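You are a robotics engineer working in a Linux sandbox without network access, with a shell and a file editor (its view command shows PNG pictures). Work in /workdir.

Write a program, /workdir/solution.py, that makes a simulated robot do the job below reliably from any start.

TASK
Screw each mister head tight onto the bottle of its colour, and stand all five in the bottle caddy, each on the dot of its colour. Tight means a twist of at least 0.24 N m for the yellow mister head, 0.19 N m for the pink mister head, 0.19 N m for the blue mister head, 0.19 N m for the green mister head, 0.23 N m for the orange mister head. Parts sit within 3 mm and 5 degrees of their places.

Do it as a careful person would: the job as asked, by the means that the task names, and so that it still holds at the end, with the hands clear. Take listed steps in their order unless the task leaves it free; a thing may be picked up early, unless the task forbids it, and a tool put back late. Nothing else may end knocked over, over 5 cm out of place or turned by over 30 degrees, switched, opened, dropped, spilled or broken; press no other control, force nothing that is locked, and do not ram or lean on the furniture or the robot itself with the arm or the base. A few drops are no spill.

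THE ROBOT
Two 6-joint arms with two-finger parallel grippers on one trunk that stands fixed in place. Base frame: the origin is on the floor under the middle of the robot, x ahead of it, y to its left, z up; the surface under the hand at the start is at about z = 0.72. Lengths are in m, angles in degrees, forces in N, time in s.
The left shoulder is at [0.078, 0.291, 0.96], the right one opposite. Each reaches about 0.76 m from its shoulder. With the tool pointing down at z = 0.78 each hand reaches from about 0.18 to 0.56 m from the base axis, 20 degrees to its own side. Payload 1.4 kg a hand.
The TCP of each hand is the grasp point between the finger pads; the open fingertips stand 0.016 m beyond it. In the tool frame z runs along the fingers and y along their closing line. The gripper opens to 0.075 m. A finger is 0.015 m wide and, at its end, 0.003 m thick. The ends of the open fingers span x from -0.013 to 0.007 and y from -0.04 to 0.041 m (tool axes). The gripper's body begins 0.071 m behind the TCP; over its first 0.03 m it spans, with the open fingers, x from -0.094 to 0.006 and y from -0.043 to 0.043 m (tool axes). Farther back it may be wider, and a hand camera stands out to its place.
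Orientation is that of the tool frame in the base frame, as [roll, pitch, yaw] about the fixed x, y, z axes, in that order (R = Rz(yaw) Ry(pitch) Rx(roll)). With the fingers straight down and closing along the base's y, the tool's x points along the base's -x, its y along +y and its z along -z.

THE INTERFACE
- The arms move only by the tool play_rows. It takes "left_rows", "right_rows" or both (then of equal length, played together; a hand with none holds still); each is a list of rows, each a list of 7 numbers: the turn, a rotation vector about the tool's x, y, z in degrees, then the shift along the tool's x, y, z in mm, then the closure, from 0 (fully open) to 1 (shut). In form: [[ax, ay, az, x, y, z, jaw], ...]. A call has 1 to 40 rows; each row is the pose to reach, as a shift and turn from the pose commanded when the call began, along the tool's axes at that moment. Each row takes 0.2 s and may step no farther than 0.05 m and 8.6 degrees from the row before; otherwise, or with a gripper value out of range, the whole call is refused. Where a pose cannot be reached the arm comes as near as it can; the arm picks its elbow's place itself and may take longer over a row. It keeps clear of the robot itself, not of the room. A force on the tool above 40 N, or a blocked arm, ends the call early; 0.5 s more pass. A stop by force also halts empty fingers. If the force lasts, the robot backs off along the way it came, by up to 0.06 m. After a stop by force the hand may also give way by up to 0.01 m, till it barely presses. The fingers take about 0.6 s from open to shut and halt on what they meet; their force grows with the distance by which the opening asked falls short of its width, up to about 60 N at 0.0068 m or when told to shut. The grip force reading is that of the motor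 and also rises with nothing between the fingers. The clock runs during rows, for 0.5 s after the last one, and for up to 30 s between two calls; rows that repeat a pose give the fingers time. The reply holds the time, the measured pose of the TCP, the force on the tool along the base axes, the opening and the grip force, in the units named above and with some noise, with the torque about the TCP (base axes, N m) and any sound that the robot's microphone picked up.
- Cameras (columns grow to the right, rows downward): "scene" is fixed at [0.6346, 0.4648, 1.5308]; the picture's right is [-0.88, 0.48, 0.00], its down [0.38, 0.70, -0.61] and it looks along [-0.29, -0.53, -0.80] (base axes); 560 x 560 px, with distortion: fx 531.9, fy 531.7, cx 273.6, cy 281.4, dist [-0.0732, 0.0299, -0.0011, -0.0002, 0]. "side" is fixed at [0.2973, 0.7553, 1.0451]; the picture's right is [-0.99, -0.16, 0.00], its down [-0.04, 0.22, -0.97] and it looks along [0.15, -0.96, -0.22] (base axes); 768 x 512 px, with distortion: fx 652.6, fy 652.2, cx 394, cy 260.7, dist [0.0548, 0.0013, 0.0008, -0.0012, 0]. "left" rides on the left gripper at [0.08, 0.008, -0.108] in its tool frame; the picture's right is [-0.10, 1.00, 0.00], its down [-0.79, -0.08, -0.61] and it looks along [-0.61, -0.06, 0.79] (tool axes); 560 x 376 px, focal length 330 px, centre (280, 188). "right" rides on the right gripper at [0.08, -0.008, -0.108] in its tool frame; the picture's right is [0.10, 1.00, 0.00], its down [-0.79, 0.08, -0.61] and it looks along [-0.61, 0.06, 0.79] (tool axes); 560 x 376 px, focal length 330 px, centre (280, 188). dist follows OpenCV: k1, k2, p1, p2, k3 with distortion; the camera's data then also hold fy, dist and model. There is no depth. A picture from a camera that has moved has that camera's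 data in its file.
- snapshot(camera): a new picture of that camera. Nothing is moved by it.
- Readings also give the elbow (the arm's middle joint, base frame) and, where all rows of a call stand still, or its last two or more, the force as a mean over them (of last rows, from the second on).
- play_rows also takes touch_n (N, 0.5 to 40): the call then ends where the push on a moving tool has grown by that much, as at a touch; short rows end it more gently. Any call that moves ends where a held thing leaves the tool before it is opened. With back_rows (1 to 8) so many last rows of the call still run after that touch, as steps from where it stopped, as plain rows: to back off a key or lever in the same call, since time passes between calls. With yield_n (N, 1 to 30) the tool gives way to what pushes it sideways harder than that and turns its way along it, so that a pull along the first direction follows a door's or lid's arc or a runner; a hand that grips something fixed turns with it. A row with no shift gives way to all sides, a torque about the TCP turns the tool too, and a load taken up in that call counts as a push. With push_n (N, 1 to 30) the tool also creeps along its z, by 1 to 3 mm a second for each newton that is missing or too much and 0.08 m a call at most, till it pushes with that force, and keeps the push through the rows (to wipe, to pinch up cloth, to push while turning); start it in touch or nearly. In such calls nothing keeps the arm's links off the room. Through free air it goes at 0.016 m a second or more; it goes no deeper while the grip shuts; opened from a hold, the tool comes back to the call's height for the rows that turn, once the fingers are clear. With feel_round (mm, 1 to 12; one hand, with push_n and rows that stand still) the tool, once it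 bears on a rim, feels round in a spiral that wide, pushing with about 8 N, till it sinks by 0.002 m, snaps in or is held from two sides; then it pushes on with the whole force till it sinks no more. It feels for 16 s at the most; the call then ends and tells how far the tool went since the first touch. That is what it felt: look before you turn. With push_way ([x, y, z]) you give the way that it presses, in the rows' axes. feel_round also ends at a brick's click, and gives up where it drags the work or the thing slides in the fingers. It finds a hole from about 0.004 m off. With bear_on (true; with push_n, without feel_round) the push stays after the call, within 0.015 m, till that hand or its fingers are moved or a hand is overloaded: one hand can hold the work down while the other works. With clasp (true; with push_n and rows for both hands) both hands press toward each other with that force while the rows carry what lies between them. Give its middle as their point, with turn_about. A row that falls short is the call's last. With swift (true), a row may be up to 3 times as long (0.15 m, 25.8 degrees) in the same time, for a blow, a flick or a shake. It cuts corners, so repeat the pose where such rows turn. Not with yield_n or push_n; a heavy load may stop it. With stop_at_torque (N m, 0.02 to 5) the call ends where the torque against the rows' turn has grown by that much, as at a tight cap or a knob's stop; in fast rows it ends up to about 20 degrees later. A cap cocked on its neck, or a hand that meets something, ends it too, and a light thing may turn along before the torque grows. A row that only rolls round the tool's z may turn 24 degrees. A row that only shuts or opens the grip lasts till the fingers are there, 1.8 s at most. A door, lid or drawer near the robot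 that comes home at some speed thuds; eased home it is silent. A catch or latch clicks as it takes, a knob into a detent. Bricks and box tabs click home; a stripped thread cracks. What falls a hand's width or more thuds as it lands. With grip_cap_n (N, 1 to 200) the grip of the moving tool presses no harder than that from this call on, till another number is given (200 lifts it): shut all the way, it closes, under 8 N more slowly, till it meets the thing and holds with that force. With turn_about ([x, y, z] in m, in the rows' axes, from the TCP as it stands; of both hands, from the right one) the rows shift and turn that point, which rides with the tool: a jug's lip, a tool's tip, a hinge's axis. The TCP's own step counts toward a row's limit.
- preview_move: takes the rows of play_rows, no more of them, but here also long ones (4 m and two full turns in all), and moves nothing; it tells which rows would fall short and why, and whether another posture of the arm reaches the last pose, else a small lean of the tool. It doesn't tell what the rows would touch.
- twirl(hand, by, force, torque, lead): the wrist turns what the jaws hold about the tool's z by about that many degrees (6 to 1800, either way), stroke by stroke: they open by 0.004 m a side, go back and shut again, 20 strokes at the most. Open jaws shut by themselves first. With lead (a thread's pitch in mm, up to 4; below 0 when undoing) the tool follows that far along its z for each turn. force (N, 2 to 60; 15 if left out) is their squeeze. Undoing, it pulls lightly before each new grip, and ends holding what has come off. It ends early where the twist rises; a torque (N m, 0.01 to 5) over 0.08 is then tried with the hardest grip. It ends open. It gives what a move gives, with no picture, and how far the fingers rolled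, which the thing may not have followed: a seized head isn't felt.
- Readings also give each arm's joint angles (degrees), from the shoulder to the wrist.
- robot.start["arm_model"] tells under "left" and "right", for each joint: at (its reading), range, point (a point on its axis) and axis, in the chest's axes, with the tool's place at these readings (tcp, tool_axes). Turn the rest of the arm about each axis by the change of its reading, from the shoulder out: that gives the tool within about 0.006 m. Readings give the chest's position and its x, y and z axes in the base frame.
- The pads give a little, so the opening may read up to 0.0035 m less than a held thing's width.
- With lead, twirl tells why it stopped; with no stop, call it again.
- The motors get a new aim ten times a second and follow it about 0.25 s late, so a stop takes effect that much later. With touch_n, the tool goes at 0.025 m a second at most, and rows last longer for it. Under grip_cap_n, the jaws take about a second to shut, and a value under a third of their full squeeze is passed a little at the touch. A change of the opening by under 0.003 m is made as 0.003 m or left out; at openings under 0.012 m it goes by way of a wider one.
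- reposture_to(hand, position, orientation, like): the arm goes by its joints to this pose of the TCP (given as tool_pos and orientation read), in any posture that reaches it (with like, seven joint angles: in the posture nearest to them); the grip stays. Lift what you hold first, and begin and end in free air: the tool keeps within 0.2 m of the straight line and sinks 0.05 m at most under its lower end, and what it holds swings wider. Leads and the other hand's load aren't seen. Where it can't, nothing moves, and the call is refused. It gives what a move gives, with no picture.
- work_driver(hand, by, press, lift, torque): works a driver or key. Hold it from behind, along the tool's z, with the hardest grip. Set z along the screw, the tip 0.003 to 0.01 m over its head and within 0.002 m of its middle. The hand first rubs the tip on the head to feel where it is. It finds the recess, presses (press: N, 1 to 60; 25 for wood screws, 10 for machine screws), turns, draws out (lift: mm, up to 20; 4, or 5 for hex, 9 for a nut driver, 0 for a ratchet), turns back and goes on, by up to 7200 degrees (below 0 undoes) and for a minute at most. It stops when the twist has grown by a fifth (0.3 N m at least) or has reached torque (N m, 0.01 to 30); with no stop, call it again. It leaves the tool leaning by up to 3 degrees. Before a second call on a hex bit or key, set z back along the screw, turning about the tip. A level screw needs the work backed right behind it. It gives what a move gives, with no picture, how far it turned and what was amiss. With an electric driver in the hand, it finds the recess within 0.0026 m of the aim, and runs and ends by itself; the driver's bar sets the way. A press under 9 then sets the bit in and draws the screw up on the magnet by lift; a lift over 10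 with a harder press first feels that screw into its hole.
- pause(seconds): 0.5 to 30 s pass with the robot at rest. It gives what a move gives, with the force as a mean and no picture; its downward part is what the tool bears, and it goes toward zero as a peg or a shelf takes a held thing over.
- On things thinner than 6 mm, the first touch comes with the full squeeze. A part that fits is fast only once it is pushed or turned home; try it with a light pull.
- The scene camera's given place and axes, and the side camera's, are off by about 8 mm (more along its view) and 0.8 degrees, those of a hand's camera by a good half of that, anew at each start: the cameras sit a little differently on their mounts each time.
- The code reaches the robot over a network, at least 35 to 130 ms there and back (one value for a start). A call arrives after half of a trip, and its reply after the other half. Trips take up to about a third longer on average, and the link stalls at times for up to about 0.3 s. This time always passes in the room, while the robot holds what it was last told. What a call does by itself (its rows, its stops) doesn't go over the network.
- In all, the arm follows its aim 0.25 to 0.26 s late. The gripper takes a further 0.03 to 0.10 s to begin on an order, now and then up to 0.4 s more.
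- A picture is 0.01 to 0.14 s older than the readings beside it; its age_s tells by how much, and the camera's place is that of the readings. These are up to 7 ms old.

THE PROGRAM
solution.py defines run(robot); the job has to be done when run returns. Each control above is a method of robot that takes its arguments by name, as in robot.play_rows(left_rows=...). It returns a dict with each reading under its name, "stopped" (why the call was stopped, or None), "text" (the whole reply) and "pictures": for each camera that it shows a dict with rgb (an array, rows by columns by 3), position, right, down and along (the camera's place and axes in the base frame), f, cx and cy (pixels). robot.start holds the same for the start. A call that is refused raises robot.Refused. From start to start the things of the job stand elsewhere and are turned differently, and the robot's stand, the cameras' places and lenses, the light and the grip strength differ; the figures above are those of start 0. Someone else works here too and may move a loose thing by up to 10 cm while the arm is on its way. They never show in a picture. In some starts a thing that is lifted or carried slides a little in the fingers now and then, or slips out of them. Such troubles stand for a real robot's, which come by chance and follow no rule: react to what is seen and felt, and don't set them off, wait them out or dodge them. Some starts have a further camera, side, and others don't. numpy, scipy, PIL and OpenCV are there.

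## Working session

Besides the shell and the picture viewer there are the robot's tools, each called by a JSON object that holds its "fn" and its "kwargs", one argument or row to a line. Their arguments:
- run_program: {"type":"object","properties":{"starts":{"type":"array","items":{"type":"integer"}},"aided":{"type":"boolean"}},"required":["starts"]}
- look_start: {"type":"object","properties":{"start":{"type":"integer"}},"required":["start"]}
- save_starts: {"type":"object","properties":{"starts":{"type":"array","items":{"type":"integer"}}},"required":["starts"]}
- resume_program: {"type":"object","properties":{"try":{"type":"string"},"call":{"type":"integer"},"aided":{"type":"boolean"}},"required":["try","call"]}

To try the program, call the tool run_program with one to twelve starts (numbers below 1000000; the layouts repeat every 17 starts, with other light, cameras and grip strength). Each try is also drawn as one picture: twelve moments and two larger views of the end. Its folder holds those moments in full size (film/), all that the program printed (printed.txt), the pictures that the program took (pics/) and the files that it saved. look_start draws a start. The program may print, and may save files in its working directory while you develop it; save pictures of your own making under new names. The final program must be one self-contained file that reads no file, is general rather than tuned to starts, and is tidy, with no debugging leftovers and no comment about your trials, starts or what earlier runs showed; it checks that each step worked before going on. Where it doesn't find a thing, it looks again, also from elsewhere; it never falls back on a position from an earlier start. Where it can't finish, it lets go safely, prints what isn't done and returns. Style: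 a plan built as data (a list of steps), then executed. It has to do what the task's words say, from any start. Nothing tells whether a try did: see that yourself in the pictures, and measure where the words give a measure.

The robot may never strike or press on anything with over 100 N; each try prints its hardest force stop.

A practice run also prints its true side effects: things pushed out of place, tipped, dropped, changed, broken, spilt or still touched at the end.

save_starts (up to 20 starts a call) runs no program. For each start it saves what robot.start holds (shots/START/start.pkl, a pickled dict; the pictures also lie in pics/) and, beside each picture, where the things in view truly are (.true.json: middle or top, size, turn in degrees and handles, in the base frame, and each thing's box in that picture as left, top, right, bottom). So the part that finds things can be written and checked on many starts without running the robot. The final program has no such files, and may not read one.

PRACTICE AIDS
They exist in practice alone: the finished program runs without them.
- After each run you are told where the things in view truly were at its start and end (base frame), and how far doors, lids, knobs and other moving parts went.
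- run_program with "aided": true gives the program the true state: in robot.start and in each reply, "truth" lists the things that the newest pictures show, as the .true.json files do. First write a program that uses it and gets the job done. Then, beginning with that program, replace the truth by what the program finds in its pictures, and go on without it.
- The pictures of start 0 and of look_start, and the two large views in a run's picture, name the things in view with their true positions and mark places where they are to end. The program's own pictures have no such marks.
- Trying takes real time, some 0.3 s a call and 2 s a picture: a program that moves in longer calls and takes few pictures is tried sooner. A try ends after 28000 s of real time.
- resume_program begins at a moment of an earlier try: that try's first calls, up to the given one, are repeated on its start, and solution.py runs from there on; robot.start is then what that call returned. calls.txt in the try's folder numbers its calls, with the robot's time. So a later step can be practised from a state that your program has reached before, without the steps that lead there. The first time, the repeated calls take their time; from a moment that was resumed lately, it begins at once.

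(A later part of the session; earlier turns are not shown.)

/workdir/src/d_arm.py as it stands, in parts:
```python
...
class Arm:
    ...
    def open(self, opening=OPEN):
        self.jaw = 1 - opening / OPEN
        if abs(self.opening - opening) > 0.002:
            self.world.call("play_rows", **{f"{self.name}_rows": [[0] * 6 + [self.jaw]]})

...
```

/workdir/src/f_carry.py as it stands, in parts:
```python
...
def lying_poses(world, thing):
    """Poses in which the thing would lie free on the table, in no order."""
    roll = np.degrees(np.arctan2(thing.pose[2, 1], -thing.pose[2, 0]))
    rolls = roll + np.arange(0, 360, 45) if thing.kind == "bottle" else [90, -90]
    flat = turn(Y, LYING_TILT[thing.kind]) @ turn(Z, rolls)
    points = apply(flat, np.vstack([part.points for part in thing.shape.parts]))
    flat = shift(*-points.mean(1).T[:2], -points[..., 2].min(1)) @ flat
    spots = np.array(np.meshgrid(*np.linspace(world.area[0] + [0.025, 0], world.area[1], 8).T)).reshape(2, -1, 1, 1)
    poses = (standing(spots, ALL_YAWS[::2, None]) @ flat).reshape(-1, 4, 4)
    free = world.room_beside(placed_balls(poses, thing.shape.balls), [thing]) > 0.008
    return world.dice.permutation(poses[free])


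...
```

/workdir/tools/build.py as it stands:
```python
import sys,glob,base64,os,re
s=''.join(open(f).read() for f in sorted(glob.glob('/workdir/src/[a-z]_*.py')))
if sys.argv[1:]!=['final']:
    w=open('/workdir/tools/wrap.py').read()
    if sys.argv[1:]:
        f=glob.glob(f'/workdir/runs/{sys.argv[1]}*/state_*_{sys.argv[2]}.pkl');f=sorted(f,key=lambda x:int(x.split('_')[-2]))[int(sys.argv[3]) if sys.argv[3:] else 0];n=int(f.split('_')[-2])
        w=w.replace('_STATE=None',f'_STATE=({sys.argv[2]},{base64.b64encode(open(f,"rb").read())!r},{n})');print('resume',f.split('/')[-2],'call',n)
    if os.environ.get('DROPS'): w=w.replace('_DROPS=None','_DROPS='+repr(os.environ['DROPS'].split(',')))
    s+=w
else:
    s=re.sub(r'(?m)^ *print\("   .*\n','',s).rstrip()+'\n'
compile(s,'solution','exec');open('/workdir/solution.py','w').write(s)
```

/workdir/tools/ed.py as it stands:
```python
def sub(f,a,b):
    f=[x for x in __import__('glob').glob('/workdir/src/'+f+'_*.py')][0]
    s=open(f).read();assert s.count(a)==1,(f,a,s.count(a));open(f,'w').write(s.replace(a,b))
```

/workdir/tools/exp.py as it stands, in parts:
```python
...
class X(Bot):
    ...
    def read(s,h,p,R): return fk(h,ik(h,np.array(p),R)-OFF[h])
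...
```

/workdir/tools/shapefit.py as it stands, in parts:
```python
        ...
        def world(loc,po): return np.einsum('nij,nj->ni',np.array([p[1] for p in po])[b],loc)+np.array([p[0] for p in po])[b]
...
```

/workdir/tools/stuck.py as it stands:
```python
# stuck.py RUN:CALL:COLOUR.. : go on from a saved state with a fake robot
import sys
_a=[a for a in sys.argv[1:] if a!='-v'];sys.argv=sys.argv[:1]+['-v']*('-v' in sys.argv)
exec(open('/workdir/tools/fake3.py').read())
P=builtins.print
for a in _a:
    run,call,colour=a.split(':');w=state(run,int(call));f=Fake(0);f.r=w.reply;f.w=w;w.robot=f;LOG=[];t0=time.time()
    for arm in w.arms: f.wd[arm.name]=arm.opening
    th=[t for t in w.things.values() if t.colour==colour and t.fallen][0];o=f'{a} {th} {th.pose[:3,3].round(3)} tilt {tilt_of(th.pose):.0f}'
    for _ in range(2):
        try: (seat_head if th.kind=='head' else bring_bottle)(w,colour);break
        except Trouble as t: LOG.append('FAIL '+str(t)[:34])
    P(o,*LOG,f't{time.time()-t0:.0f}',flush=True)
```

```bash
cd /workdir; python - <<'EOF'
exec(open('/workdir/tools/ed.py').read())
sub('f','''    spots = np.array(np.meshgrid(*np.linspace(world.area[0] + [0.025, 0], world.area[1], 8).T)).reshape(2, -1, 1, 1)
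''','''    xs, ys = np.linspace(world.area[0][0] + 0.025, world.area[1][0], 8), np.linspace(-0.2, 0.2, 9)
    spots = np.reshape(np.meshgrid(xs, ys), (2, -1, 1, 1))
''')
EOF
ls runs/021_start503/state_* | tr '\n' ' ' | sed 's#runs/021_start503/state_##g'; ls runs/022_start605/state_5* runs/022_start601/state_1[0-9][0-9]_*; timeout 400 python tools/stuck.py 022_start605:520:green 022_start601:176:pink 2>&1 | cut -c1-300;  DROPS=head,head,head python tools/build.py
```

```text
123_6.pkl 153_8.pkl 170_9.pkl 195_10.pkl 209_11.pkl 237_12.pkl 261_14.pkl 278_15.pkl 303_16.pkl 316_17.pkl 32_2.pkl 345_18.pkl 364_20.pkl 381_21.pkl 390_19.pkl 454_19.pkl 49_3.pkl 518_19.pkl 561_21.pkl 561_26.pkl 578_27.pkl 603_28.pkl 616_29.pkl 646_30.pkl 668_31.pkl 671_32.pkl 672_21.pkl 672_31.pkl 674_32.pkl 79_4.pkl 92_5.pkl runs/022_start601/state_100_3.pkl
runs/022_start601/state_100_8.pkl
runs/022_start601/state_120_9.pkl
runs/022_start601/state_132_7.pkl
runs/022_start601/state_176_8.pkl
runs/022_start601/state_193_9.pkl
runs/022_start605/state_520_21.pkl
runs/022_start605/state_520_26.pkl
runs/022_start605/state_539_27.pkl
runs/022_start605/state_552_25.pkl
runs/022_start605/state_58_1.pkl
runs/022_start605/state_597_26.pkl
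<string>:57: DeprecationWarning: Pickle, copy, and deepcopy support will be removed from itertools in Python 3.14.
022_start605:520:green the green head [0.368 0.049 0.774] tilt 172 hRT-120/0:0.6 hL*0/0:0.3 t3
022_start601:176:pink the pink head [ 0.347 -0.054  0.769] tilt 172 hLT-120/0:0.6 hR*-0/0:0.4 t3
```

{"fn": "run_program", "kwargs": {
  "starts": [701,702,703,704,705,706,707,708,709,710,711,712],
  "aided": true
}}

```text
start 701: the program ran to its end; ended at 1657 s after 825 calls; force stops 0; side effects: none; picture: runs/023_start701/film.png
truly, at the start (base frame, m): bottle caddy middle [0.395, 0.04, 0.74], turned -98.0 degrees; yellow mister bottle middle [0.342, 0.258, 0.766], turned -99.0 degrees; pink mister bottle middle [0.561, 0.144, 0.766], turned -100.0 degrees; blue mister bottle middle [0.263, 0.247, 0.766], turned -75.0 degrees; green mister bottle middle [0.494, 0.237, 0.766], turned -117.0 degrees; orange mister bottle middle [0.414, 0.208, 0.766], turned -81.0 degrees; yellow mister head middle [0.407, -0.195, 0.794], turned -97.0 degrees; pink mister head middle [0.288, -0.133, 0.794], turned 83.0 degrees; blue mister head middle [0.455, -0.154, 0.794], turned 83.0 degrees; green mister head middle [0.324, -0.184, 0.794], turned -97.0 degrees; orange mister head middle [0.371, -0.143, 0.794], turned 83.0 degrees; battery pack middle [0.418, 0.407, 0.736], turned -90.0 degrees; battery cover middle [0.414, 0.498, 0.727], turned -90.0 degrees; screen cloth middle [0.501, -0.467, 0.741], its own corners [[0.494, -0.351, 0.721], [0.483, -0.453, 0.721], [0.431, -0.604, 0.721], [0.548, -0.413, 0.747]], 26% lying open; blue arcade button middle [0.483, 0.445, 0.734], turned -90.0 degrees; red arcade button middle [0.483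, 0.509, 0.734], turned -90.0 degrees
truly, at the end (base frame, m): bottle caddy middle [0.397, 0.044, 0.74], turned -98.0 degrees; yellow mister bottle middle [0.44, 0.107, 0.77], turned 67.0 degrees; pink mister bottle middle [0.431, 0.039, 0.77], turned -141.0 degrees; blue mister bottle middle [0.421, -0.028, 0.77], turned -140.0 degrees; green mister bottle middle [0.373, 0.116, 0.77], turned 18.0 degrees; orange mister bottle middle [0.355, -0.019, 0.77], turned 101.0 degrees; yellow mister head middle [0.443, 0.119, 0.795], turned -105.0 degrees; pink mister head middle [0.442, 0.032, 0.795], turned 150.0 degrees; blue mister head middle [0.43, -0.037, 0.795], turned 135.0 degrees; green mister head middle [0.367, 0.105, 0.795], turned 60.0 degrees; orange mister head middle [0.346, -0.01, 0.795], turned -45.0 degrees; battery pack middle [0.418, 0.407, 0.736], turned -90.0 degrees; battery cover middle [0.414, 0.498, 0.727], turned -90.0 degrees; blue arcade button middle [0.483, 0.445, 0.734], turned -90.0 degrees; red arcade button middle [0.483, 0.509, 0.734], turned -90.0 degrees; screen cloth middle [0.501, -0.467, 0.741], its own corners [[0.494, -0.351, 0.721], [0.483, -0.453, 0.721], [0.431, -0.604, 0.721], [0.548, -0.413, 0.747]], 26% lying open

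start 702: the program ran to its end; ended at 1420 s after 685 calls; force stops 0; side effects: none; picture: runs/023_start702/film.png
truly, at the start (base frame, m): bottle caddy middle [0.375, 0.046, 0.74], turned -92.0 degrees; yellow mister bottle middle [0.34, 0.253, 0.766], turned -94.0 degrees; pink mister bottle middle [0.525, 0.153, 0.766], turned -87.0 degrees; blue mister bottle middle [0.26, 0.233, 0.766], turned -71.0 degrees; green mister bottle middle [0.508, 0.259, 0.766], turned -113.0 degrees; orange mister bottle middle [0.413, 0.235, 0.766], turned -86.0 degrees; yellow mister head middle [0.529, -0.17, 0.794], turned -87.0 degrees; pink mister head middle [0.4, -0.13, 0.794], turned 93.0 degrees; blue mister head middle [0.568, -0.121, 0.794], turned 93.0 degrees; green mister head middle [0.445, -0.175, 0.794], turned -87.0 degrees; orange mister head middle [0.484, -0.126, 0.794], turned 93.0 degrees; battery cover middle [0.414, 0.498, 0.727], turned -90.0 degrees; battery pack middle [0.418, 0.407, 0.736], turned -90.0 degrees; blue arcade button middle [0.483, 0.445, 0.734], turned -90.0 degrees; red arcade button middle [0.483, 0.509, 0.734], turned -90.0 degrees; screen cloth middle [0.501, -0.467, 0.741], its own corners [[0.494, -0.351, 0.721], [0.483, -0.453, 0.721], [0.431, -0.604, 0.721], [0.548, -0.413, 0.747]], 26% lying open
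truly, at the end (base frame, m): bottle caddy middle [0.377, 0.046, 0.74], turned -92.0 degrees; yellow mister bottle middle [0.252, -0.094, 0.766], turned -43.0 degrees; pink mister bottle middle [0.411, 0.045, 0.77], turned -139.0 degrees; blue mister bottle middle [0.409, -0.02, 0.77], turned -41.0 degrees; green mister bottle middle [0.256, 0.073, 0.766], turned -25.0 degrees; orange mister bottle middle [0.341, -0.02, 0.77], turned 24.0 degrees; yellow mister head middle [0.303, -0.176, 0.738], turned -119.0 degrees; pink mister head middle [0.423, 0.039, 0.795], turned 151.0 degrees; blue mister head middle [0.418, -0.029, 0.795], turned 139.0 degrees; green mister head middle [0.46, -0.097, 0.755], turned -62.0 degrees; orange mister head middle [0.347, -0.031, 0.795], turned 120.0 degrees; blue arcade button middle [0.483, 0.445, 0.734], turned -90.0 degrees; screen cloth middle [0.501, -0.467, 0.741], its own corners [[0.494, -0.351, 0.721], [0.483, -0.453, 0.721], [0.431, -0.604, 0.721], [0.548, -0.413, 0.747]], 26% lying open; white arcade button middle [0.513, 0.385, 0.734], turned -90.0 degrees; yellow arcade button middle [0.548, 0.445, 0.734], turned -90.0 degrees; white arcade button middle [0.578, 0.385, 0.734], turned -90.0 degrees

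start 703: the program ran to its end; ended at 1522 s after 786 calls; force stops 0; side effects: none; picture: runs/023_start703/film.png
truly, at the start (base frame, m): bottle caddy middle [0.479, 0.045, 0.74], turned -94.0 degrees; yellow mister bottle middle [0.442, 0.233, 0.766], turned -87.0 degrees; pink mister bottle middle [0.657, 0.097, 0.766], turned -101.0 degrees; blue mister bottle middle [0.354, 0.24, 0.766], turned -89.0 degrees; green mister bottle middle [0.591, 0.269, 0.766], turned -92.0 degrees; orange mister bottle middle [0.515, 0.204, 0.766], turned -91.0 degrees; yellow mister head middle [0.484, -0.168, 0.794], turned -86.0 degrees; pink mister head middle [0.355, -0.13, 0.794], turned 94.0 degrees; blue mister head middle [0.523, -0.119, 0.794], turned 94.0 degrees; green mister head middle [0.4, -0.174, 0.794], turned -86.0 degrees; orange mister head middle [0.439, -0.124, 0.794], turned 94.0 degrees; battery cover middle [0.514, 0.498, 0.727], turned -90.0 degrees; battery pack middle [0.518, 0.407, 0.736], turned -90.0 degrees; blue arcade button middle [0.583, 0.445, 0.734], turned -90.0 degrees; red arcade button middle [0.583, 0.509, 0.734], turned -90.0 degrees; screen cloth middle [0.601, -0.467, 0.741], its own corners [[0.594, -0.351, 0.721], [0.583, -0.453, 0.721], [0.531, -0.604, 0.721], [0.648, -0.413, 0.747]], 26% lying open
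truly, at the end (base frame, m): bottle caddy middle [0.479, 0.045, 0.74], turned -94.0 degrees; yellow mister bottle middle [0.517, 0.11, 0.77], turned 27.0 degrees; pink mister bottle middle [0.513, 0.042, 0.77], turned -136.0 degrees; blue mister bottle middle [0.508, -0.026, 0.77], turned 178.0 degrees; green mister bottle middle [0.45, 0.116, 0.77], turned -139.0 degrees; orange mister bottle middle [0.439, -0.02, 0.77], turned 41.0 degrees; yellow mister head middle [0.53, 0.107, 0.795], turned 166.0 degrees; pink mister head middle [0.524, 0.035, 0.795], turned 150.0 degrees; blue mister head middle [0.502, -0.037, 0.795], turned 61.0 degrees; green mister head middle [0.438, 0.116, 0.795], turned 0.0 degrees; orange mister head middle [0.433, -0.009, 0.795], turned -60.0 degrees; battery pack middle [0.518, 0.407, 0.736], turned -90.0 degrees; battery cover middle [0.514, 0.498, 0.727], turned -90.0 degrees; drip stand middle [0.44, -0.148, 0.768], turned -86.0 degrees; blue arcade button middle [0.583, 0.445, 0.734], turned -90.0 degrees; red arcade button middle [0.583, 0.509, 0.734], turned -90.0 degrees

start 704: the program ran to its end; ended at 1537 s after 761 calls; force stops 0; side effects: mi yellow head on the floor; picture: runs/023_start704/film.png
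truly, at the start (base frame, m): bottle caddy middle [0.403, 0.051, 0.74], turned -88.0 degrees; yellow mister bottle middle [0.342, 0.258, 0.766], turned -99.0 degrees; pink mister bottle middle [0.596, 0.111, 0.766], turned -114.0 degrees; blue mister bottle middle [0.264, 0.208, 0.766], turned -104.0 degrees; green mister bottle middle [0.502, 0.209, 0.766], turned -78.0 degrees; orange mister bottle middle [0.414, 0.208, 0.766], turned -81.0 degrees; yellow mister head middle [0.455, -0.181, 0.794], turned -81.0 degrees; pink mister head middle [0.323, -0.154, 0.794], turned 99.0 degrees; blue mister head middle [0.489, -0.129, 0.794], turned 99.0 degrees; green mister head middle [0.372, -0.194, 0.794], turned -81.0 degrees; orange mister head middle [0.406, -0.141, 0.794], turned 99.0 degrees; drip stand middle [0.41, -0.164, 0.768], turned -81.0 degrees; battery pack middle [0.418, 0.407, 0.736], turned -90.0 degrees; white arcade button middle [0.513, 0.385, 0.734], turned -90.0 degrees; blue arcade button middle [0.483, 0.445, 0.734], turned -90.0 degrees
truly, at the end (base frame, m): bottle caddy middle [0.405, 0.051, 0.74], turned -87.0 degrees; yellow mister bottle middle [0.252, 0.007, 0.766], turned -132.0 degrees; pink mister bottle middle [0.44, 0.052, 0.77], turned 173.0 degrees; blue mister bottle middle [0.443, -0.016, 0.77], turned -14.0 degrees; green mister bottle middle [0.369, 0.117, 0.77], turned 170.0 degrees; orange mister bottle middle [0.375, -0.019, 0.77], turned 137.0 degrees; yellow mister head middle [0.596, -0.398, 0.018], turned -80.0 degrees; pink mister head middle [0.451, 0.046, 0.795], turned 151.0 degrees; blue mister head middle [0.454, -0.022, 0.795], turned 151.0 degrees; green mister head middle [0.363, 0.106, 0.795],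 turned 60.0 degrees; orange mister head middle [0.382, -0.03, 0.795], turned 121.0 degrees; battery pack middle [0.418, 0.407, 0.736], turned -90.0 degrees; battery cover middle [0.414, 0.498, 0.727], turned -90.0 degrees; blue arcade button middle [0.483, 0.445, 0.734], turned -90.0 degrees; red arcade button middle [0.483, 0.509, 0.734], turned -90.0 degrees; screen cloth middle [0.501, -0.467, 0.741], its own corners [[0.494, -0.351, 0.721], [0.483, -0.453, 0.721], [0.431, -0.604, 0.721], [0.548, -0.413, 0.747]], 26% lying open

start 705: the program ran to its end; ended at 1542 s after 843 calls; force stops 0; side effects: none; picture: runs/023_start705/film.png
truly, at the start (base frame, m): bottle caddy middle [0.389, 0.04, 0.74], turned -87.0 degrees; yellow mister bottle middle [0.342, 0.258, 0.766], turned -99.0 degrees; pink mister bottle middle [0.524, 0.118, 0.766], turned -87.0 degrees; blue mister bottle middle [0.26, 0.233, 0.766], turned -71.0 degrees; green mister bottle middle [0.507, 0.232, 0.766], turned -115.0 degrees; orange mister bottle middle [0.422, 0.225, 0.766], turned -92.0 degrees; yellow mister head middle [0.505, -0.178, 0.794], turned -91.0 degrees; pink mister head middle [0.38, -0.128, 0.794], turned 89.0 degrees; blue mister head middle [0.548, -0.132, 0.794], turned 89.0 degrees; green mister head middle [0.421, -0.176, 0.794], turned -91.0 degrees; orange mister head middle [0.464, -0.13, 0.794], turned 89.0 degrees; battery pack middle [0.418, 0.407, 0.736], turned -90.0 degrees; battery cover middle [0.414, 0.498, 0.727], turned -90.0 degrees; blue arcade button middle [0.483, 0.445, 0.734], turned -90.0 degrees; red arcade button middle [0.483, 0.509, 0.734], turned -90.0 degrees; screen cloth middle [0.501, -0.467, 0.741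], its own corners [[0.494, -0.351, 0.721], [0.483, -0.453, 0.721], [0.431, -0.604, 0.721], [0.548, -0.413, 0.747]], 26% lying open
truly, at the end (base frame, m): bottle caddy middle [0.381, 0.038, 0.74], turned -87.0 degrees; yellow mister bottle middle [0.413, 0.108, 0.77], turned 47.0 degrees; pink mister bottle middle [0.415, 0.04, 0.77], turned 79.0 degrees; blue mister bottle middle [0.42, -0.028, 0.77], turned -13.0 degrees; green mister bottle middle [0.344, 0.104, 0.77], turned 15.0 degrees; orange mister bottle middle [0.25, 0.016, 0.766], turned 175.0 degrees; yellow mister head middle [0.419, 0.119, 0.795], turned -120.0 degrees; pink mister head middle [0.404, 0.046, 0.795], turned -30.0 degrees; blue mister head middle [0.429, -0.037, 0.795], turned 135.0 degrees; green mister head middle [0.333, 0.111, 0.795], turned -30.0 degrees; orange mister head middle [0.177, -0.126, 0.738], turned -46.0 degrees; battery pack middle [0.418, 0.407, 0.736], turned -90.0 degrees; battery cover middle [0.414, 0.498, 0.727], turned -90.0 degrees; blue arcade button middle [0.483, 0.445, 0.734], turned -90.0 degrees; red arcade button middle [0.483, 0.509, 0.734], turned -90.0 degrees; white arcade button middle [0.513, 0.385, 0.734], turned -90.0 degrees

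start 706: the program ran to its end; ended at 1649 s after 831 calls; force stops 0; side effects: none; picture: runs/023_start706/film.png
truly, at the start (base frame, m): bottle caddy middle [0.407, 0.036, 0.74], turned -79.0 degrees; yellow mister bottle middle [0.343, 0.239, 0.766], turned -95.0 degrees; pink mister bottle middle [0.567, 0.146, 0.766], turned -79.0 degrees; blue mister bottle middle [0.257, 0.222, 0.766], turned -77.0 degrees; green mister bottle middle [0.573, 0.235, 0.766], turned -107.0 degrees; orange mister bottle middle [0.427, 0.243, 0.766], turned -96.0 degrees; yellow mister head middle [0.426, -0.182, 0.794], turned -86.0 degrees; pink mister head middle [0.297, -0.143, 0.794], turned 94.0 degrees; blue mister head middle [0.465, -0.132, 0.794], turned 94.0 degrees; green mister head middle [0.342, -0.187, 0.794], turned -86.0 degrees; orange mister head middle [0.381, -0.138, 0.794], turned 94.0 degrees; screen cloth middle [0.501, -0.467, 0.741], its own corners [[0.494, -0.351, 0.721], [0.483, -0.453, 0.721], [0.431, -0.604, 0.721], [0.548, -0.413, 0.747]], 26% lying open; battery pack middle [0.418, 0.407, 0.736], turned -90.0 degrees; drip stand middle [0.383, -0.161, 0.768], turned -86.0 degrees; white arcade button middle [0.513, 0.385, 0.734], turned -90.0 degrees; blue arcade button middle [0.483, 0.445, 0.734], turned -90.0 degrees
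truly, at the end (base frame, m): bottle caddy middle [0.407, 0.038, 0.74], turned -79.0 degrees; yellow mister bottle middle [0.428, 0.11, 0.77], turned 19.0 degrees; pink mister bottle middle [0.427, 0.087, 0.029], turned 108.0 degrees; blue mister bottle middle [0.454, -0.022, 0.77], turned -155.0 degrees; green mister bottle middle [0.361, 0.098, 0.77], turned -127.0 degrees; orange mister bottle middle [0.386, -0.035, 0.77], turned 80.0 degrees; yellow mister head middle [0.434, 0.121, 0.795], turned -120.0 degrees; pink mister head middle [0.267, 0.181, 0.738], turned 136.0 degrees; blue mister head middle [0.463, -0.031, 0.795], turned 135.0 degrees; green mister head middle [0.349, 0.101, 0.795], turned -15.0 degrees; orange mister head middle [0.377, -0.026, 0.795], turned -47.0 degrees; battery pack middle [0.418, 0.407, 0.736], turned -90.0 degrees; battery cover middle [0.414, 0.498, 0.727], turned -90.0 degrees; blue arcade button middle [0.483, 0.445, 0.734], turned -90.0 degrees; screen cloth middle [0.501, -0.467, 0.741], its own corners [[0.494, -0.351, 0.721], [0.483, -0.453, 0.721], [0.431, -0.604, 0.721], [0.548, -0.413, 0.747]], 26% lying open; red arcade button middle [0.483, 0.509, 0.734], turned -90.0 degrees

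start 707: the program ran to its end; ended at 1369 s after 767 calls; force stops 0; side effects: none; picture: runs/023_start707/film.png
truly, at the start (base frame, m): bottle caddy middle [0.39, 0.041, 0.74], turned -79.0 degrees; yellow mister bottle middle [0.342, 0.258, 0.766], turned -99.0 degrees; pink mister bottle middle [0.559, 0.175, 0.766], turned -117.0 degrees; blue mister bottle middle [0.263, 0.212, 0.766], turned -107.0 degrees; green mister bottle middle [0.524, 0.26, 0.766], turned -94.0 degrees; orange mister bottle middle [0.443, 0.221, 0.766], turned -104.0 degrees; yellow mister head middle [0.531, -0.194, 0.794], turned -95.0 degrees; pink mister head middle [0.409, -0.136, 0.794], turned 85.0 degrees; blue mister head middle [0.577, -0.151, 0.794], turned 85.0 degrees; green mister head middle [0.447, -0.187, 0.794], turned -95.0 degrees; orange mister head middle [0.493, -0.144, 0.794], turned 85.0 degrees; battery cover middle [0.414, 0.498, 0.727], turned -90.0 degrees; battery pack middle [0.418, 0.407, 0.736], turned -90.0 degrees; screen cloth middle [0.501, -0.467, 0.741], its own corners [[0.494, -0.351, 0.721], [0.483, -0.453, 0.721], [0.431, -0.604, 0.721], [0.548, -0.413, 0.747]], 26% lying open; blue arcade button middle [0.483, 0.445, 0.734], turned -90.0 degrees; red arcade button middle [0.483, 0.509, 0.734], turned -90.0 degrees
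truly, at the end (base frame, m): bottle caddy middle [0.39, 0.041, 0.74], turned -79.0 degrees; yellow mister bottle middle [0.41, 0.113, 0.77], turned -26.0 degrees; pink mister bottle middle [0.423, 0.046, 0.77], turned -166.0 degrees; blue mister bottle middle [0.437, -0.019, 0.77], turned 8.0 degrees; green mister bottle middle [0.343, 0.102, 0.77], turned -160.0 degrees; orange mister bottle middle [0.371, -0.033, 0.77], turned 159.0 degrees; yellow mister head middle [0.416, 0.124, 0.795], turned -120.0 degrees; pink mister head middle [0.434, 0.04, 0.795], turned 151.0 degrees; blue mister head middle [0.448, -0.026, 0.795], turned 150.0 degrees; green mister head middle [0.337, 0.113, 0.795], turned -60.0 degrees; orange mister head middle [0.377, -0.044, 0.795], turned 120.0 degrees; battery pack middle [0.418, 0.407, 0.736], turned -90.0 degrees; battery cover middle [0.414, 0.498, 0.727], turned -90.0 degrees; blue arcade button middle [0.483, 0.445, 0.734], turned -90.0 degrees; screen cloth middle [0.501, -0.467, 0.741], its own corners [[0.494, -0.351, 0.721], [0.483, -0.453, 0.721], [0.431, -0.604, 0.721], [0.548, -0.413, 0.747]], 26% lying open; red arcade button middle [0.483, 0.509, 0.734], turned -90.0 degrees

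start 708: the program ran to its end; ended at 1528 s after 782 calls; force stops 0; side effects: none; picture: runs/023_start708/film.png
truly, at the start (base frame, m): bottle caddy middle [0.429, 0.047, 0.74], turned -84.0 degrees; yellow mister bottle middle [0.342, 0.258, 0.766], turned -99.0 degrees; pink mister bottle middle [0.573, 0.234, 0.766], turned -82.0 degrees; blue mister bottle middle [0.253, 0.242, 0.766], turned -88.0 degrees; green mister bottle middle [0.488, 0.254, 0.766], turned -97.0 degrees; orange mister bottle middle [0.414, 0.208, 0.766], turned -81.0 degrees; yellow mister head middle [0.446, -0.192, 0.794], turned -99.0 degrees; pink mister head middle [0.328, -0.127, 0.794], turned 81.0 degrees; blue mister head middle [0.494, -0.152, 0.794], turned 81.0 degrees; green mister head middle [0.363, -0.179, 0.794], turned -99.0 degrees; orange mister head middle [0.411, -0.139, 0.794], turned 81.0 degrees; battery pack middle [0.418, 0.407, 0.736], turned -90.0 degrees; battery cover middle [0.414, 0.498, 0.727], turned -90.0 degrees; blue arcade button middle [0.483, 0.445, 0.734], turned -90.0 degrees; red arcade button middle [0.483, 0.509, 0.734], turned -90.0 degrees; screen cloth middle [0.501, -0.467, 0.741], its own corners [[0.494, -0.351, 0.721], [0.483, -0.453, 0.721], [0.431, -0.604, 0.721], [0.548, -0.413, 0.747]], 26% lying open
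truly, at the end (base frame, m): bottle caddy middle [0.429, 0.047, 0.74], turned -84.0 degrees; yellow mister bottle middle [0.455, 0.119, 0.77], turned 59.0 degrees; pink mister bottle middle [0.462, 0.051, 0.77], turned 95.0 degrees; blue mister bottle middle [0.471, -0.017, 0.77], turned -125.0 degrees; green mister bottle middle [0.387, 0.111, 0.77], turned -162.0 degrees; orange mister bottle middle [0.405, -0.024, 0.77], turned 107.0 degrees; yellow mister head middle [0.461, 0.129, 0.795], turned -120.0 degrees; pink mister head middle [0.474, 0.051, 0.795], turned -180.0 degrees; blue mister head middle [0.48, -0.026, 0.795], turned 136.0 degrees; green mister head middle [0.381, 0.1, 0.795], turned 60.0 degrees; orange mister head middle [0.411, -0.035, 0.795], turned 120.0 degrees; battery pack middle [0.418, 0.407, 0.736], turned -90.0 degrees; battery cover middle [0.414, 0.498, 0.727], turned -90.0 degrees; blue arcade button middle [0.483, 0.445, 0.734], turned -90.0 degrees; screen cloth middle [0.501, -0.467, 0.741], its own corners [[0.494, -0.351, 0.721], [0.483, -0.453, 0.721], [0.431, -0.604, 0.721], [0.548, -0.413, 0.747]], 26% lying open; red arcade button middle [0.483, 0.509, 0.734], turned -90.0 degrees

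start 709: the program ran to its end; ended at 1570 s after 793 calls; force stops 0; side effects: mi pink head on the floor; picture: runs/023_start709/film.png
truly, at the start (base frame, m): bottle caddy middle [0.406, 0.053, 0.74], turned -88.0 degrees; yellow mister bottle middle [0.34, 0.254, 0.766], turned -88.0 degrees; pink mister bottle middle [0.576, 0.226, 0.766], turned -69.0 degrees; blue mister bottle middle [0.263, 0.205, 0.766], turned -97.0 degrees; green mister bottle middle [0.488, 0.251, 0.766], turned -97.0 degrees; orange mister bottle middle [0.414, 0.208, 0.766], turned -81.0 degrees; yellow mister head middle [0.469, -0.175, 0.794], turned -83.0 degrees; pink mister head middle [0.338, -0.145, 0.794], turned 97.0 degrees; blue mister head middle [0.504, -0.124, 0.794], turned 97.0 degrees; green mister head middle [0.385, -0.186, 0.794], turned -83.0 degrees; orange mister head middle [0.421, -0.134, 0.794], turned 97.0 degrees; battery pack middle [0.418, 0.407, 0.736], turned -90.0 degrees; battery cover middle [0.414, 0.498, 0.727], turned -90.0 degrees; screen cloth middle [0.501, -0.467, 0.741], its own corners [[0.494, -0.351, 0.721], [0.483, -0.453, 0.721], [0.431, -0.604, 0.721], [0.548, -0.413, 0.747]], 26% lying open; blue arcade button middle [0.483, 0.445, 0.734], turned -90.0 degrees; red arcade button middle [0.483, 0.509, 0.734], turned -90.0 degrees
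truly, at the end (base frame, m): bottle caddy middle [0.406, 0.053, 0.74], turned -88.0 degrees; yellow mister bottle middle [0.438, 0.122, 0.77], turned -108.0 degrees; pink mister bottle middle [0.255, -0.183, 0.049], turned 172.0 degrees; blue mister bottle middle [0.443, -0.014, 0.77], turned 109.0 degrees; green mister bottle middle [0.37, 0.121, 0.77], turned 48.0 degrees; orange mister bottle middle [0.374, -0.017, 0.77], turned -146.0 degrees; yellow mister head middle [0.444, 0.133, 0.795], turned -120.0 degrees; pink mister head middle [-0.32, -0.348, 0.018], turned 122.0 degrees; blue mister head middle [0.449, -0.025, 0.795], turned 120.0 degrees; green mister head middle [0.358, 0.124, 0.795], turned -15.0 degrees; orange mister head middle [0.38, -0.028, 0.795], turned 121.0 degrees; battery pack middle [0.418, 0.407, 0.736], turned -90.0 degrees; battery cover middle [0.414, 0.498, 0.727], turned -90.0 degrees; blue arcade button middle [0.483, 0.445, 0.734], turned -90.0 degrees; screen cloth middle [0.501, -0.467, 0.741], its own corners [[0.494, -0.351, 0.721], [0.483, -0.453, 0.721], [0.431, -0.604, 0.721], [0.548, -0.413, 0.747]], 26% lying open; red arcade button middle [0.483, 0.509, 0.734], turned -90.0 degrees

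start 710: the program ran to its end; ended at 1361 s after 709 calls; force stops 0; side effects: none; picture: runs/023_start710/film.png
truly, at the start (base frame, m): bottle caddy middle [0.387, 0.037, 0.74], turned -92.0 degrees; yellow mister bottle middle [0.342, 0.258, 0.766], turned -99.0 degrees; pink mister bottle middle [0.558, 0.131, 0.766], turned -93.0 degrees; blue mister bottle middle [0.265, 0.23, 0.766], turned -84.0 degrees; green mister bottle middle [0.538, 0.238, 0.766], turned -76.0 degrees; orange mister bottle middle [0.447, 0.239, 0.766], turned -92.0 degrees; yellow mister head middle [0.525, -0.194, 0.794], turned -83.0 degrees; pink mister head middle [0.394, -0.164, 0.794], turned 97.0 degrees; blue mister head middle [0.56, -0.143, 0.794], turned 97.0 degrees; green mister head middle [0.441, -0.205, 0.794], turned -83.0 degrees; orange mister head middle [0.477, -0.154, 0.794], turned 97.0 degrees; screen cloth middle [0.501, -0.467, 0.741], its own corners [[0.494, -0.351, 0.721], [0.483, -0.453, 0.721], [0.431, -0.604, 0.721], [0.548, -0.413, 0.747]], 26% lying open; battery pack middle [0.418, 0.407, 0.736], turned -90.0 degrees; white arcade button middle [0.513, 0.385, 0.734], turned -90.0 degrees; drip stand middle [0.48, -0.177, 0.768], turned -83.0 degrees; blue arcade button middle [0.483, 0.445, 0.734], turned -90.0 degrees
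truly, at the end (base frame, m): bottle caddy middle [0.388, 0.037, 0.74], turned -92.0 degrees; yellow mister bottle middle [0.424, 0.104, 0.77], turned -133.0 degrees; pink mister bottle middle [0.422, 0.036, 0.77], turned -173.0 degrees; blue mister bottle middle [0.419, -0.032, 0.77], turned -57.0 degrees; green mister bottle middle [0.354, 0.107, 0.77], turned 14.0 degrees; orange mister bottle middle [0.352, -0.031, 0.77], turned -173.0 degrees; yellow mister head middle [0.427, 0.116, 0.795], turned -105.0 degrees; pink mister head middle [0.433, 0.029, 0.795], turned 151.0 degrees; blue mister head middle [0.428, -0.041, 0.795], turned 135.0 degrees; green mister head middle [0.348, 0.118, 0.795], turned -60.0 degrees; orange mister head middle [0.343, -0.022, 0.795], turned -45.0 degrees; battery pack middle [0.418, 0.407, 0.736], turned -90.0 degrees; battery cover middle [0.414, 0.498, 0.727], turned -90.0 degrees; blue arcade button middle [0.483, 0.445, 0.734], turned -90.0 degrees; screen cloth middle [0.501, -0.467, 0.741], its own corners [[0.494, -0.351, 0.721], [0.483, -0.453, 0.721], [0.431, -0.604, 0.721], [0.548, -0.413, 0.747]], 26% lying open; red arcade button middle [0.483, 0.509, 0.734], turned -90.0 degrees

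start 711: the program ran to its end; ended at 1276 s after 638 calls; force stops 0; side effects: none; picture: runs/023_start711/film.png
truly, at the start (base frame, m): bottle caddy middle [0.396, 0.038, 0.74], turned -86.0 degrees; yellow mister bottle middle [0.342, 0.258, 0.766], turned -99.0 degrees; pink mister bottle middle [0.55, 0.111, 0.766], turned -77.0 degrees; blue mister bottle middle [0.25, 0.224, 0.766], turned -86.0 degrees; green mister bottle middle [0.497, 0.264, 0.766], turned -121.0 degrees; orange mister bottle middle [0.412, 0.234, 0.766], turned -90.0 degrees; yellow mister head middle [0.48, -0.195, 0.794], turned -95.0 degrees; pink mister head middle [0.359, -0.138, 0.794], turned 85.0 degrees; blue mister head middle [0.526, -0.151, 0.794], turned 85.0 degrees; green mister head middle [0.397, -0.188, 0.794], turned -95.0 degrees; orange mister head middle [0.442, -0.145, 0.794], turned 85.0 degrees; screen cloth middle [0.501, -0.467, 0.741], its own corners [[0.494, -0.351, 0.721], [0.483, -0.453, 0.721], [0.431, -0.604, 0.721], [0.548, -0.413, 0.747]], 26% lying open; drip stand middle [0.441, -0.168, 0.768], turned -95.0 degrees; screen spray middle [0.653, -0.45, 0.771], turned -90.0 degrees
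truly, at the end (base frame, m): bottle caddy middle [0.396, 0.039, 0.74], turned -86.0 degrees; yellow mister bottle middle [0.424, 0.109, 0.77], turned -137.0 degrees; pink mister bottle middle [0.43, 0.041, 0.77], turned -136.0 degrees; blue mister bottle middle [0.252, -0.089, 0.766], turned -25.0 degrees; green mister bottle middle [0.358, 0.103, 0.77], turned 118.0 degrees; orange mister bottle middle [0.366, -0.032, 0.77], turned -38.0 degrees; yellow mister head middle [0.431, 0.12, 0.795], turned -120.0 degrees; pink mister head middle [0.441, 0.035, 0.795], turned 151.0 degrees; blue mister head middle [0.264, -0.233, 0.738], turned -6.0 degrees; green mister head middle [0.346, 0.106, 0.795], turned -15.0 degrees; orange mister head middle [0.357, -0.023, 0.795], turned -45.0 degrees; battery pack middle [0.418, 0.407, 0.736], turned -90.0 degrees; battery cover middle [0.414, 0.498, 0.727], turned -90.0 degrees; blue arcade button middle [0.483, 0.445, 0.734], turned -90.0 degrees; screen cloth middle [0.501, -0.467, 0.741], its own corners [[0.494, -0.351, 0.721], [0.483, -0.453, 0.721], [0.431, -0.604, 0.721], [0.548, -0.413, 0.747]], 26% lying open; red arcade button middle [0.483, 0.509, 0.734], turned -90.0 degrees

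start 712: the program ran to its end; ended at 1301 s after 692 calls; force stops 0; side effects: none; picture: runs/023_start712/film.png
truly, at the start (base frame, m): bottle caddy middle [0.44, 0.032, 0.74], turned -91.0 degrees; yellow mister bottle middle [0.342, 0.258, 0.766], turned -99.0 degrees; pink mister bottle middle [0.558, 0.142, 0.766], turned -95.0 degrees; blue mister bottle middle [0.264, 0.264, 0.766], turned -83.0 degrees; green mister bottle middle [0.543, 0.226, 0.766], turned -89.0 degrees; orange mister bottle middle [0.436, 0.206, 0.766], turned -87.0 degrees; yellow mister head middle [0.429, -0.189, 0.794], turned -86.0 degrees; pink mister head middle [0.301, -0.15, 0.794], turned 94.0 degrees; blue mister head middle [0.468, -0.139, 0.794], turned 94.0 degrees; green mister head middle [0.346, -0.194, 0.794], turned -86.0 degrees; orange mister head middle [0.385, -0.145, 0.794], turned 94.0 degrees; battery pack middle [0.418, 0.407, 0.736], turned -90.0 degrees; battery cover middle [0.414, 0.498, 0.727], turned -90.0 degrees; blue arcade button middle [0.483, 0.445, 0.734], turned -90.0 degrees; red arcade button middle [0.483, 0.509, 0.734], turned -90.0 degrees; white arcade button middle [0.513, 0.385, 0.734], turned -90.0 degrees
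truly, at the end (base frame, m): bottle caddy middle [0.44, 0.032, 0.74], turned -91.0 degrees; yellow mister bottle middle [0.277, 0.006, 0.766], turned -44.0 degrees; pink mister bottle middle [0.474, 0.032, 0.77], turned 66.0 degrees; blue mister bottle middle [0.473, -0.038, 0.77], turned -133.0 degrees; green mister bottle middle [0.407, 0.101, 0.77], turned 42.0 degrees; orange mister bottle middle [0.406, -0.035, 0.77], turned 133.0 degrees; yellow mister head middle [0.222, -0.023, 0.746], turned -12.0 degrees; pink mister head middle [0.486, 0.028, 0.795], turned 165.0 degrees; blue mister head middle [0.482, -0.047, 0.795], turned 135.0 degrees; green mister head middle [0.401, 0.09, 0.795], turned 60.0 degrees; orange mister head middle [0.397, -0.026, 0.795], turned -45.0 degrees; battery pack middle [0.418, 0.407, 0.736], turned -90.0 degrees; battery cover middle [0.414, 0.498, 0.727], turned -90.0 degrees; screen cloth middle [0.501, -0.467, 0.741], its own corners [[0.494, -0.351, 0.721], [0.483, -0.453, 0.721], [0.431, -0.604, 0.721], [0.548, -0.413, 0.747]], 26% lying open; red arcade button middle [0.483, 0.509, 0.734], turned -90.0 degrees; drip stand middle [0.386, -0.168, 0.768], turned -86.0 degrees
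```

```bash
cd /workdir; cp -r src src_v23; sed -i "s/elif re.match(r'\\\\d+ \[a-z \]+: ',l)/elif 'slipped out' not in l and re.match(r'\\\\d+ [a-z ]+: ',l)/" tools/drops.py; python tools/drops.py 023 all | cut -c1-330
```

```text
===== 701 825 calls 825 real 1933 cpu 273
  pi 153:DROP7 r0.64/98 T.318,-.057,.738,-84,99 198:no_way_to_carry_head_was_f r[-30/26 c8.7] OK
  gr 328:DROP7 r0.34/157 r0.69/172 T.297,.1,.778,73,172 r[-53/52 c0.6] OK
  or r0.00/78 r0.87/0 T.418,.209,.766,-82,0 593:DROP8 r0.72/172 T.353,-.026,.782,-136,172 l[-53/56 c0.6] OK
===== 702 685 calls 685 real 1829 cpu 316
  ye 57:DROP10 r0.75/99 T.265,-.054,.738,8,99 100:no_way_to_carry_head_was_f 549:STOP  the force on the tool r[04/4 c8.7] r0.79/99 T.304,-.177,.738,-120,99 r[-53/26 c0.4] 623:no_place_to_hand_head_over r*[-53/26 c0.0] 623:no_place_to_hand_head_over r*[-53/26 c0.0] 623:no_place_to_hand_head_over
  pi 122:DROP2 r0.67/153 T.385,-.03,.785,-176,153 l[-53/59 c0.6] OK
  gr 394:DROP3 r0.71/57 T.456,-.097,.755,-46,56 440:no_way_to_carry_head_was_f 639:STOP  the force on the tool 649:STOP  the force on the tool 659:STOP  the force on the tool 669:STOP  the force on the tool 679:STOP  the force on the tool
===== 703 786 calls 786 real 1849 cpu 261
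  ye 55:DROP7 r0.71/99 T.29,-.07,.738,118,99 l[-30/26 c0.4] OK
  gr 455:DROP3 r0.57/172 T.381,-.145,.79,56,172 r[-53/53 c0.6] OK
  or 634:DROP5 r0.68/87 T.376,-.045,.738,144,87 680:no_way_to_carry_head_was_f l[04/14 c8.4] l[-53/25 c0.4] OK
===== 704 761 calls 761 real 1813 cpu 265
  ye 62:DROP9 r0.00/0 r0.22/126 r0.00/71 r0.00/69 T.596,-.398,.018,-80,99 143:head_was_not_found r0.00/83 r0.28/163 r0.00/81 T.596,-.398,.018,-80,99 219:head_was_not_found
  pi 243:DROP8 r0.66/93 T.314,.044,.751,175,93 l[-30/10 c2.5] OK
  bl 394:DROP1 r0.78/4 T.484,-.129,.794,78,4 OK
===== 705 843 calls 843 real 1704 cpu 204
  ye 57:DROP1 r0.64/108 T.474,-.044,.755,42,108 l[-53/28 c1.9] OK
  pi 223:DROP0 r0.68/25 T.263,-.011,.804,131,25 r[41/60 c1.9] 282:bottle_has_been_moved r*[41/61 c0.8] OK
  or 577:DROP9 r0.75/99 T.196,-.122,.738,-35,99 r[-30/13 c0.5] 636:head_could_not_be_handed_o r*[-30/30 c0.0] 641:head_could_not_be_handed_o r*[-30/47 c0.0] 646:head_could_not_be_handed_o r*[-30/49 c0.0] 651:head_could_not_be_handed_o 654:STOP  the force on the tool 698:head_could_not_be_grasped 730:head_could_not_be_grasped 766
===== 706 831 calls 831 real 1857 cpu 264
  ye 56:DROP4 r0.68/79 T.515,-.061,.747,-93,79 l[-30/31 c1.5] OK
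  pi 221:DROP0 r0.66/71 T.324,-.044,.741,59,70 280:STOP  the force on the tool 290:STOP  the force on the tool 300:STOP  the force on the tool 315:head_is_not_where_it_was r0.57/104 T.304,-.044,.744,26,104 779:STOP  the force on the tool 786:STOP  the force on the tool l[04/6 c6.0] l[-53/27 c0.4] 821:no_place_to_hand_head_over l
  or 535:DROP6 r0.60/81 T.312,.03,.745,48,81 l[-53/6 c1.6] 683:mister_could_not_be_lined_ OK 707:mister_stands_5.1_mm_off_i OK
===== 707 767 calls 767 real 1676 cpu 195
  ye 59:DROP2 r0.78/98 T.547,-.002,.738,19,99 l[-53/30 c0.6] OK
  gr 462:DROP7 r0.65/172 T.291,-.043,.778,139,172 r[-53/53 c0.6] OK
  or 634:DROP0 r0.61/3 T.493,-.144,.794,85,4 OK
===== 708 782 calls 782 real 1808 cpu 235
  pi 168:DROP8 r0.64/87 T.327,-.039,.738,161,87 l[04/14 c2.1] l[-53/26 c0.4] 237:no_place_to_hand_head_over l*[-53/26 c0.0] 237:no_place_to_hand_head_over l*[-53/26 c0.0] 237:no_place_to_hand_head_over l*[-53/26 c0.0] 237:no_place_to_hand_head_over l[-53/13 c0.5] OK
  gr 361:DROP3 r0.61/99 T.382,-.393,.738,24,99 r[-53/26 c0.4] OK
  or 538:DROP0 r0.67/4 T.411,-.139,.794,81,4 OK
===== 709 793 calls 793 real 1788 cpu 218
  ye 54:DROP1 r0.68/7 T.471,-.175,.806,-83,7 OK
  pi 220:DROP0 r0.35/86 r0.68/96 T.288,-.066,.741,-110,96 320:head_could_not_be_grasped l[-30/19 c0.4] 373:bottle_is_not_where_it_was T.255,-.183,.049,172,41 401:bottle_was_not_found T.255,-.183,.049,172,41 426:bottle_was_not_found
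  bl 452:DROP1 r0.60/72 T.398,-.253,.751,60,72 r[-30/39 c1.1] OK
===== 710 709 calls 709 real 1596 cpu 192
  ye 55:DROP3 r0.78/144 T.629,-.13,.773,107,145 r[-30/40 c2.9] OK
  bl 316:DROP3 r0.66/118 T.458,-.103,.762,88,117 l[-30/45 c0.6] OK
  gr 464:DROP7 r0.68/96 T.321,-.104,.739,91,96 r[-53/7 c0.6] OK
===== 711 638 calls 638 real 1547 cpu 203
  ye 55:DROP9 r0.66/86 T.39,-.113,.752,-58,87 102:no_way_to_carry_head_was_f l[-53/31 c3.4] OK
  pi 130:DROP0 r0.70/0 T.266,-.1,.795,131,0 OK
  bl 249:DROP5 r0.78/99 T.262,-.232,.738,-7,99 r[-53/27 c0.4] 305:no_place_to_hand_head_over r*[-53/27 c0.0] 305:no_place_to_hand_head_over r*[-53/27 c0.0] 305:no_place_to_hand_head_over r*[-53/27 c0.0] 305:no_place_to_hand_head_over r[-53/27 c0.4] 629:no_place_to_hand_head_over r*[-53/27 c0.0] 629:no_place_to_hand_head_over r*[
===== 712 692 calls 692 real 1594 cpu 221
  ye 59:DROP10 r0.71/82 T.222,-.023,.746,-12,81 104:no_way_to_carry_head_was_f 689:no_way_to_carry_head_was_f
  pi 125:DROP7 r0.76/99 T.342,-.02,.738,157,99 r[-30/13 c1.3] OK
  or 550:DROP5 r0.67/99 T.347,.065,.738,151,99 l[-30/29 c0.8] OK
```

```bash
cd /workdir; awk '$1>=268 && $1<=375' runs/023_start709/out.txt | grep -v watch | cut -c1-150 | head -40; echo; awk '$1>=265 && $1<=316' runs/023_start706/out.txt | grep -v watch | cut -c1-150 | head -14; awk '$1>=770' runs/023_start706/out.txt | grep -v watch | cut -c1-150 | head -24; cat tools/pic.py
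```

```text
277    recognise the pink head 0.6785 [ 0.29  -0.083  0.745] 95.5106
277    TRUE ([0.288, -0.066, 0.741], -110.0, 96)
280 ## 9 seat_head pink t 585.9
280    grasp l pi-h d[-0.6 0.8 -0.1] tilt 95.5 e[-0.8 -0.6 1.5] T96
291    grasp l pi-h d[-3.2 -3. 0. ] tilt 94.8 e[-0.3 1. 3.4] T94
296     heard: thud
300    grasp r pi-h UNSEEN
303    search r pi-h d[-10.3 -11.7 -1. ] tilt 90.9 e[-6.1 -4.7 9.8] T85
306    grasp l pi-h d[3.8 6.5 -0.8] tilt 89.7 e[-2.6 1.7 9. ] T85
314    grasp l pi-h d[-1.3 -1.9 -0.6] tilt 88.5 e[-3.3 0.5 8.3] T86
318    stopped: stopped in row 2 (left hand): the held thing left the tool; the commanded pose is now the measured one
320 seat head: the pink head could not be grasped
322 ## 9 seat_head pink t 670.7
322    grasp l pi-h UNSEEN
325    search r pi-h UNSEEN
327    search r pi-h UNSEEN
332    search l pi-h d[12.3 -4.5 -0.4] tilt 90.0 e[5. 0.5 1.2] T99
335    grasp l pi-h d[-1.1 -3.1 -1.2] tilt 93.0 e[3.7 -2.8 0.3] T99
339    carry left  h -0.030 pitch 19 twist 0 cost 0.43 w 0.0032 goal [ 0.29  -0.101] heading -161
345    hand_over lr pi-h* d[1.4 -0.2 -5. ] tilt 62.5 e[-1.1 1.9 -1. ] T63
350    carry right held h 0.041 pitch 0 twist 0 cost 0.02 w 0.0183 goal [0.257 0.002] heading 140
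357    line_up rl pi-b UNSEEN | pi-h* d[0.5 -0.7 0.1] tilt 0.8 e[1. -0.8 0.3] T1
360    line_up rl pi-b UNSEEN | pi-h* d[-0.7 0.1 0.1] tilt 0.9 e[0.4 -0.7 0.1] T1
363    line_up rl pi-b UNSEEN | pi-h* d[0.4 -0.1 -0.3] tilt 0.8 e[0.6 -0.9 -0.3] T1
366    line_up rl pi-b UNSEEN | pi-h* d[0.2 -0.1 0.4] tilt 0.9 e[0.6 -0.8 -0.1] T1
369    line_up rl pi-b UNSEEN | pi-h* d[0.2 -0. -0.3] tilt 0.6 e[1.6 -1. 0.3] T1
372    line_up rl pi-b UNSEEN | pi-h* d[0.1 -0.1 0.1] tilt 0.4 e[1.7 -1.2 0.4] T1
373 seat head: the pink bottle is not where it was

270    recognise the pink head 0.6601 [ 0.327 -0.045  0.755] 70.9484
270    TRUE ([0.324, -0.044, 0.741], 59.0, 70)
273 ## 9 seat_head pink t 540.9
273    grasp l pi-h UNSEEN
276    search r pi-h d[0.6 -0.3 -0.5] tilt 71.5 e[0.1 0.1 1.3] T70
279    grasp l pi-h UNSEEN
280    stopped: stopped in row 5 (left hand): the force on the tool changed by as much as was asked; the commanded pose now li
280 seat head: the left arm was stopped: stopped in row 5 (left hand): the force on the tool changed by as much as was asked; the commanded pose now l
283 ## 9 seat_head pink t 581.8
283    grasp l pi-h UNSEEN
286    search r pi-h d[0.2 2.3 0.3] tilt 71.0 e[0.2 2.4 1.7] T70
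289    grasp l pi-h UNSEEN
290    stopped: stopped in row 5 (left hand): the force on the tool changed by as much as was asked; the commanded pose now li
290 seat head: the left arm was stopped: stopped in row 5 (left hand): the force on the tool changed by as much as was asked; the commanded pose now l
775    recognise the pink head 0.5738 [ 0.314 -0.047  0.743] 104.1681
775    TRUE ([0.304, -0.044, 0.744], 26.0, 104)
778 ## 9 seat_head pink t 1487.4
778    grasp l pi-h d[1.2 3.1 0.1] tilt 104.0 e[0.7 2.9 0.4] T104
779    stopped: stopped in row 7 (left hand): the force on the tool changed by as much as was asked; the commanded pose now li
779 seat head: the left arm was stopped: stopped in row 7 (left hand): the force on the tool changed by as much as was asked; the commanded pose now l
785 ## 9 seat_head pink t 1518.1
785    grasp r pi-h d[-2.1 -3.4 -2.8] tilt 102.9 e[1.6 -2.3 1.8] T101
786    stopped: stopped in row 3 (right hand): the force on the tool changed by as much as was asked; the commanded pose now l
786 seat head: the right arm was stopped: stopped in row 3 (right hand): the force on the tool changed by as much as was asked; the commanded pose now
792 ## 9 seat_head pink t 1539.4
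792    grasp l pi-h d[-0.3 4.4 0.8] tilt 101.2 e[1.2 2.4 2.2] T101
795    carry left  h 0.004 pitch 6 twist 0 cost 5.96 w 0.0291 goal [0.517 0.217] heading -30
798    set_down l pi-h* d[0.5 0.5 -1.1] tilt 98.9 e[-3. 0.1 -0. ] T98
803    set_down l pi-h d[0.5 1.5 1.3] tilt 100.5 e[-3.4 0.7 -1.3] T102
806    grasp l pi-h d[0.2 0.3 0.1] tilt 100.6 e[-3.3 1. -1.2] T102
810     heard: thud, thud
816    grasp l pi-h d[-2.2 2. 0. ] tilt 99.7 e[-2.2 -0.1 1.7] T99
820    carry left  h -0.053 pitch 27 twist 0 cost 0.39 w 0.0032 goal [0.258 0.193] heading 51
821 seat head: no place to hand the pink head over was found
821 ## 9 seat_head pink t 1623.4
821    carry left held h -0.053 pitch 27 twist 0 cost 0.00 w 0.0032 goal [0.258 0.193] heading 51
821 seat head: no place to hand the pink head over was found
821 ## 9 seat_head pink t 1623.4
# pic.py RUN OFFSET n n n : pictures of these calls
exec(open('/workdir/tools/dev.py').read())
st,R=records(sys.argv[1]);off=int(sys.argv[2]);ims=[]
for n in map(int,sys.argv[3:]):
    nm,k,r=R[n-1-off];assert nm=='snapshot',(n,nm)
    ims.append(bgr(r['pictures'][k['camera']]['rgb'],n))
grid(ims,min(2,len(ims)) if len(ims)<5 else 3,scale=1 if len(ims)<5 else .75)
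```

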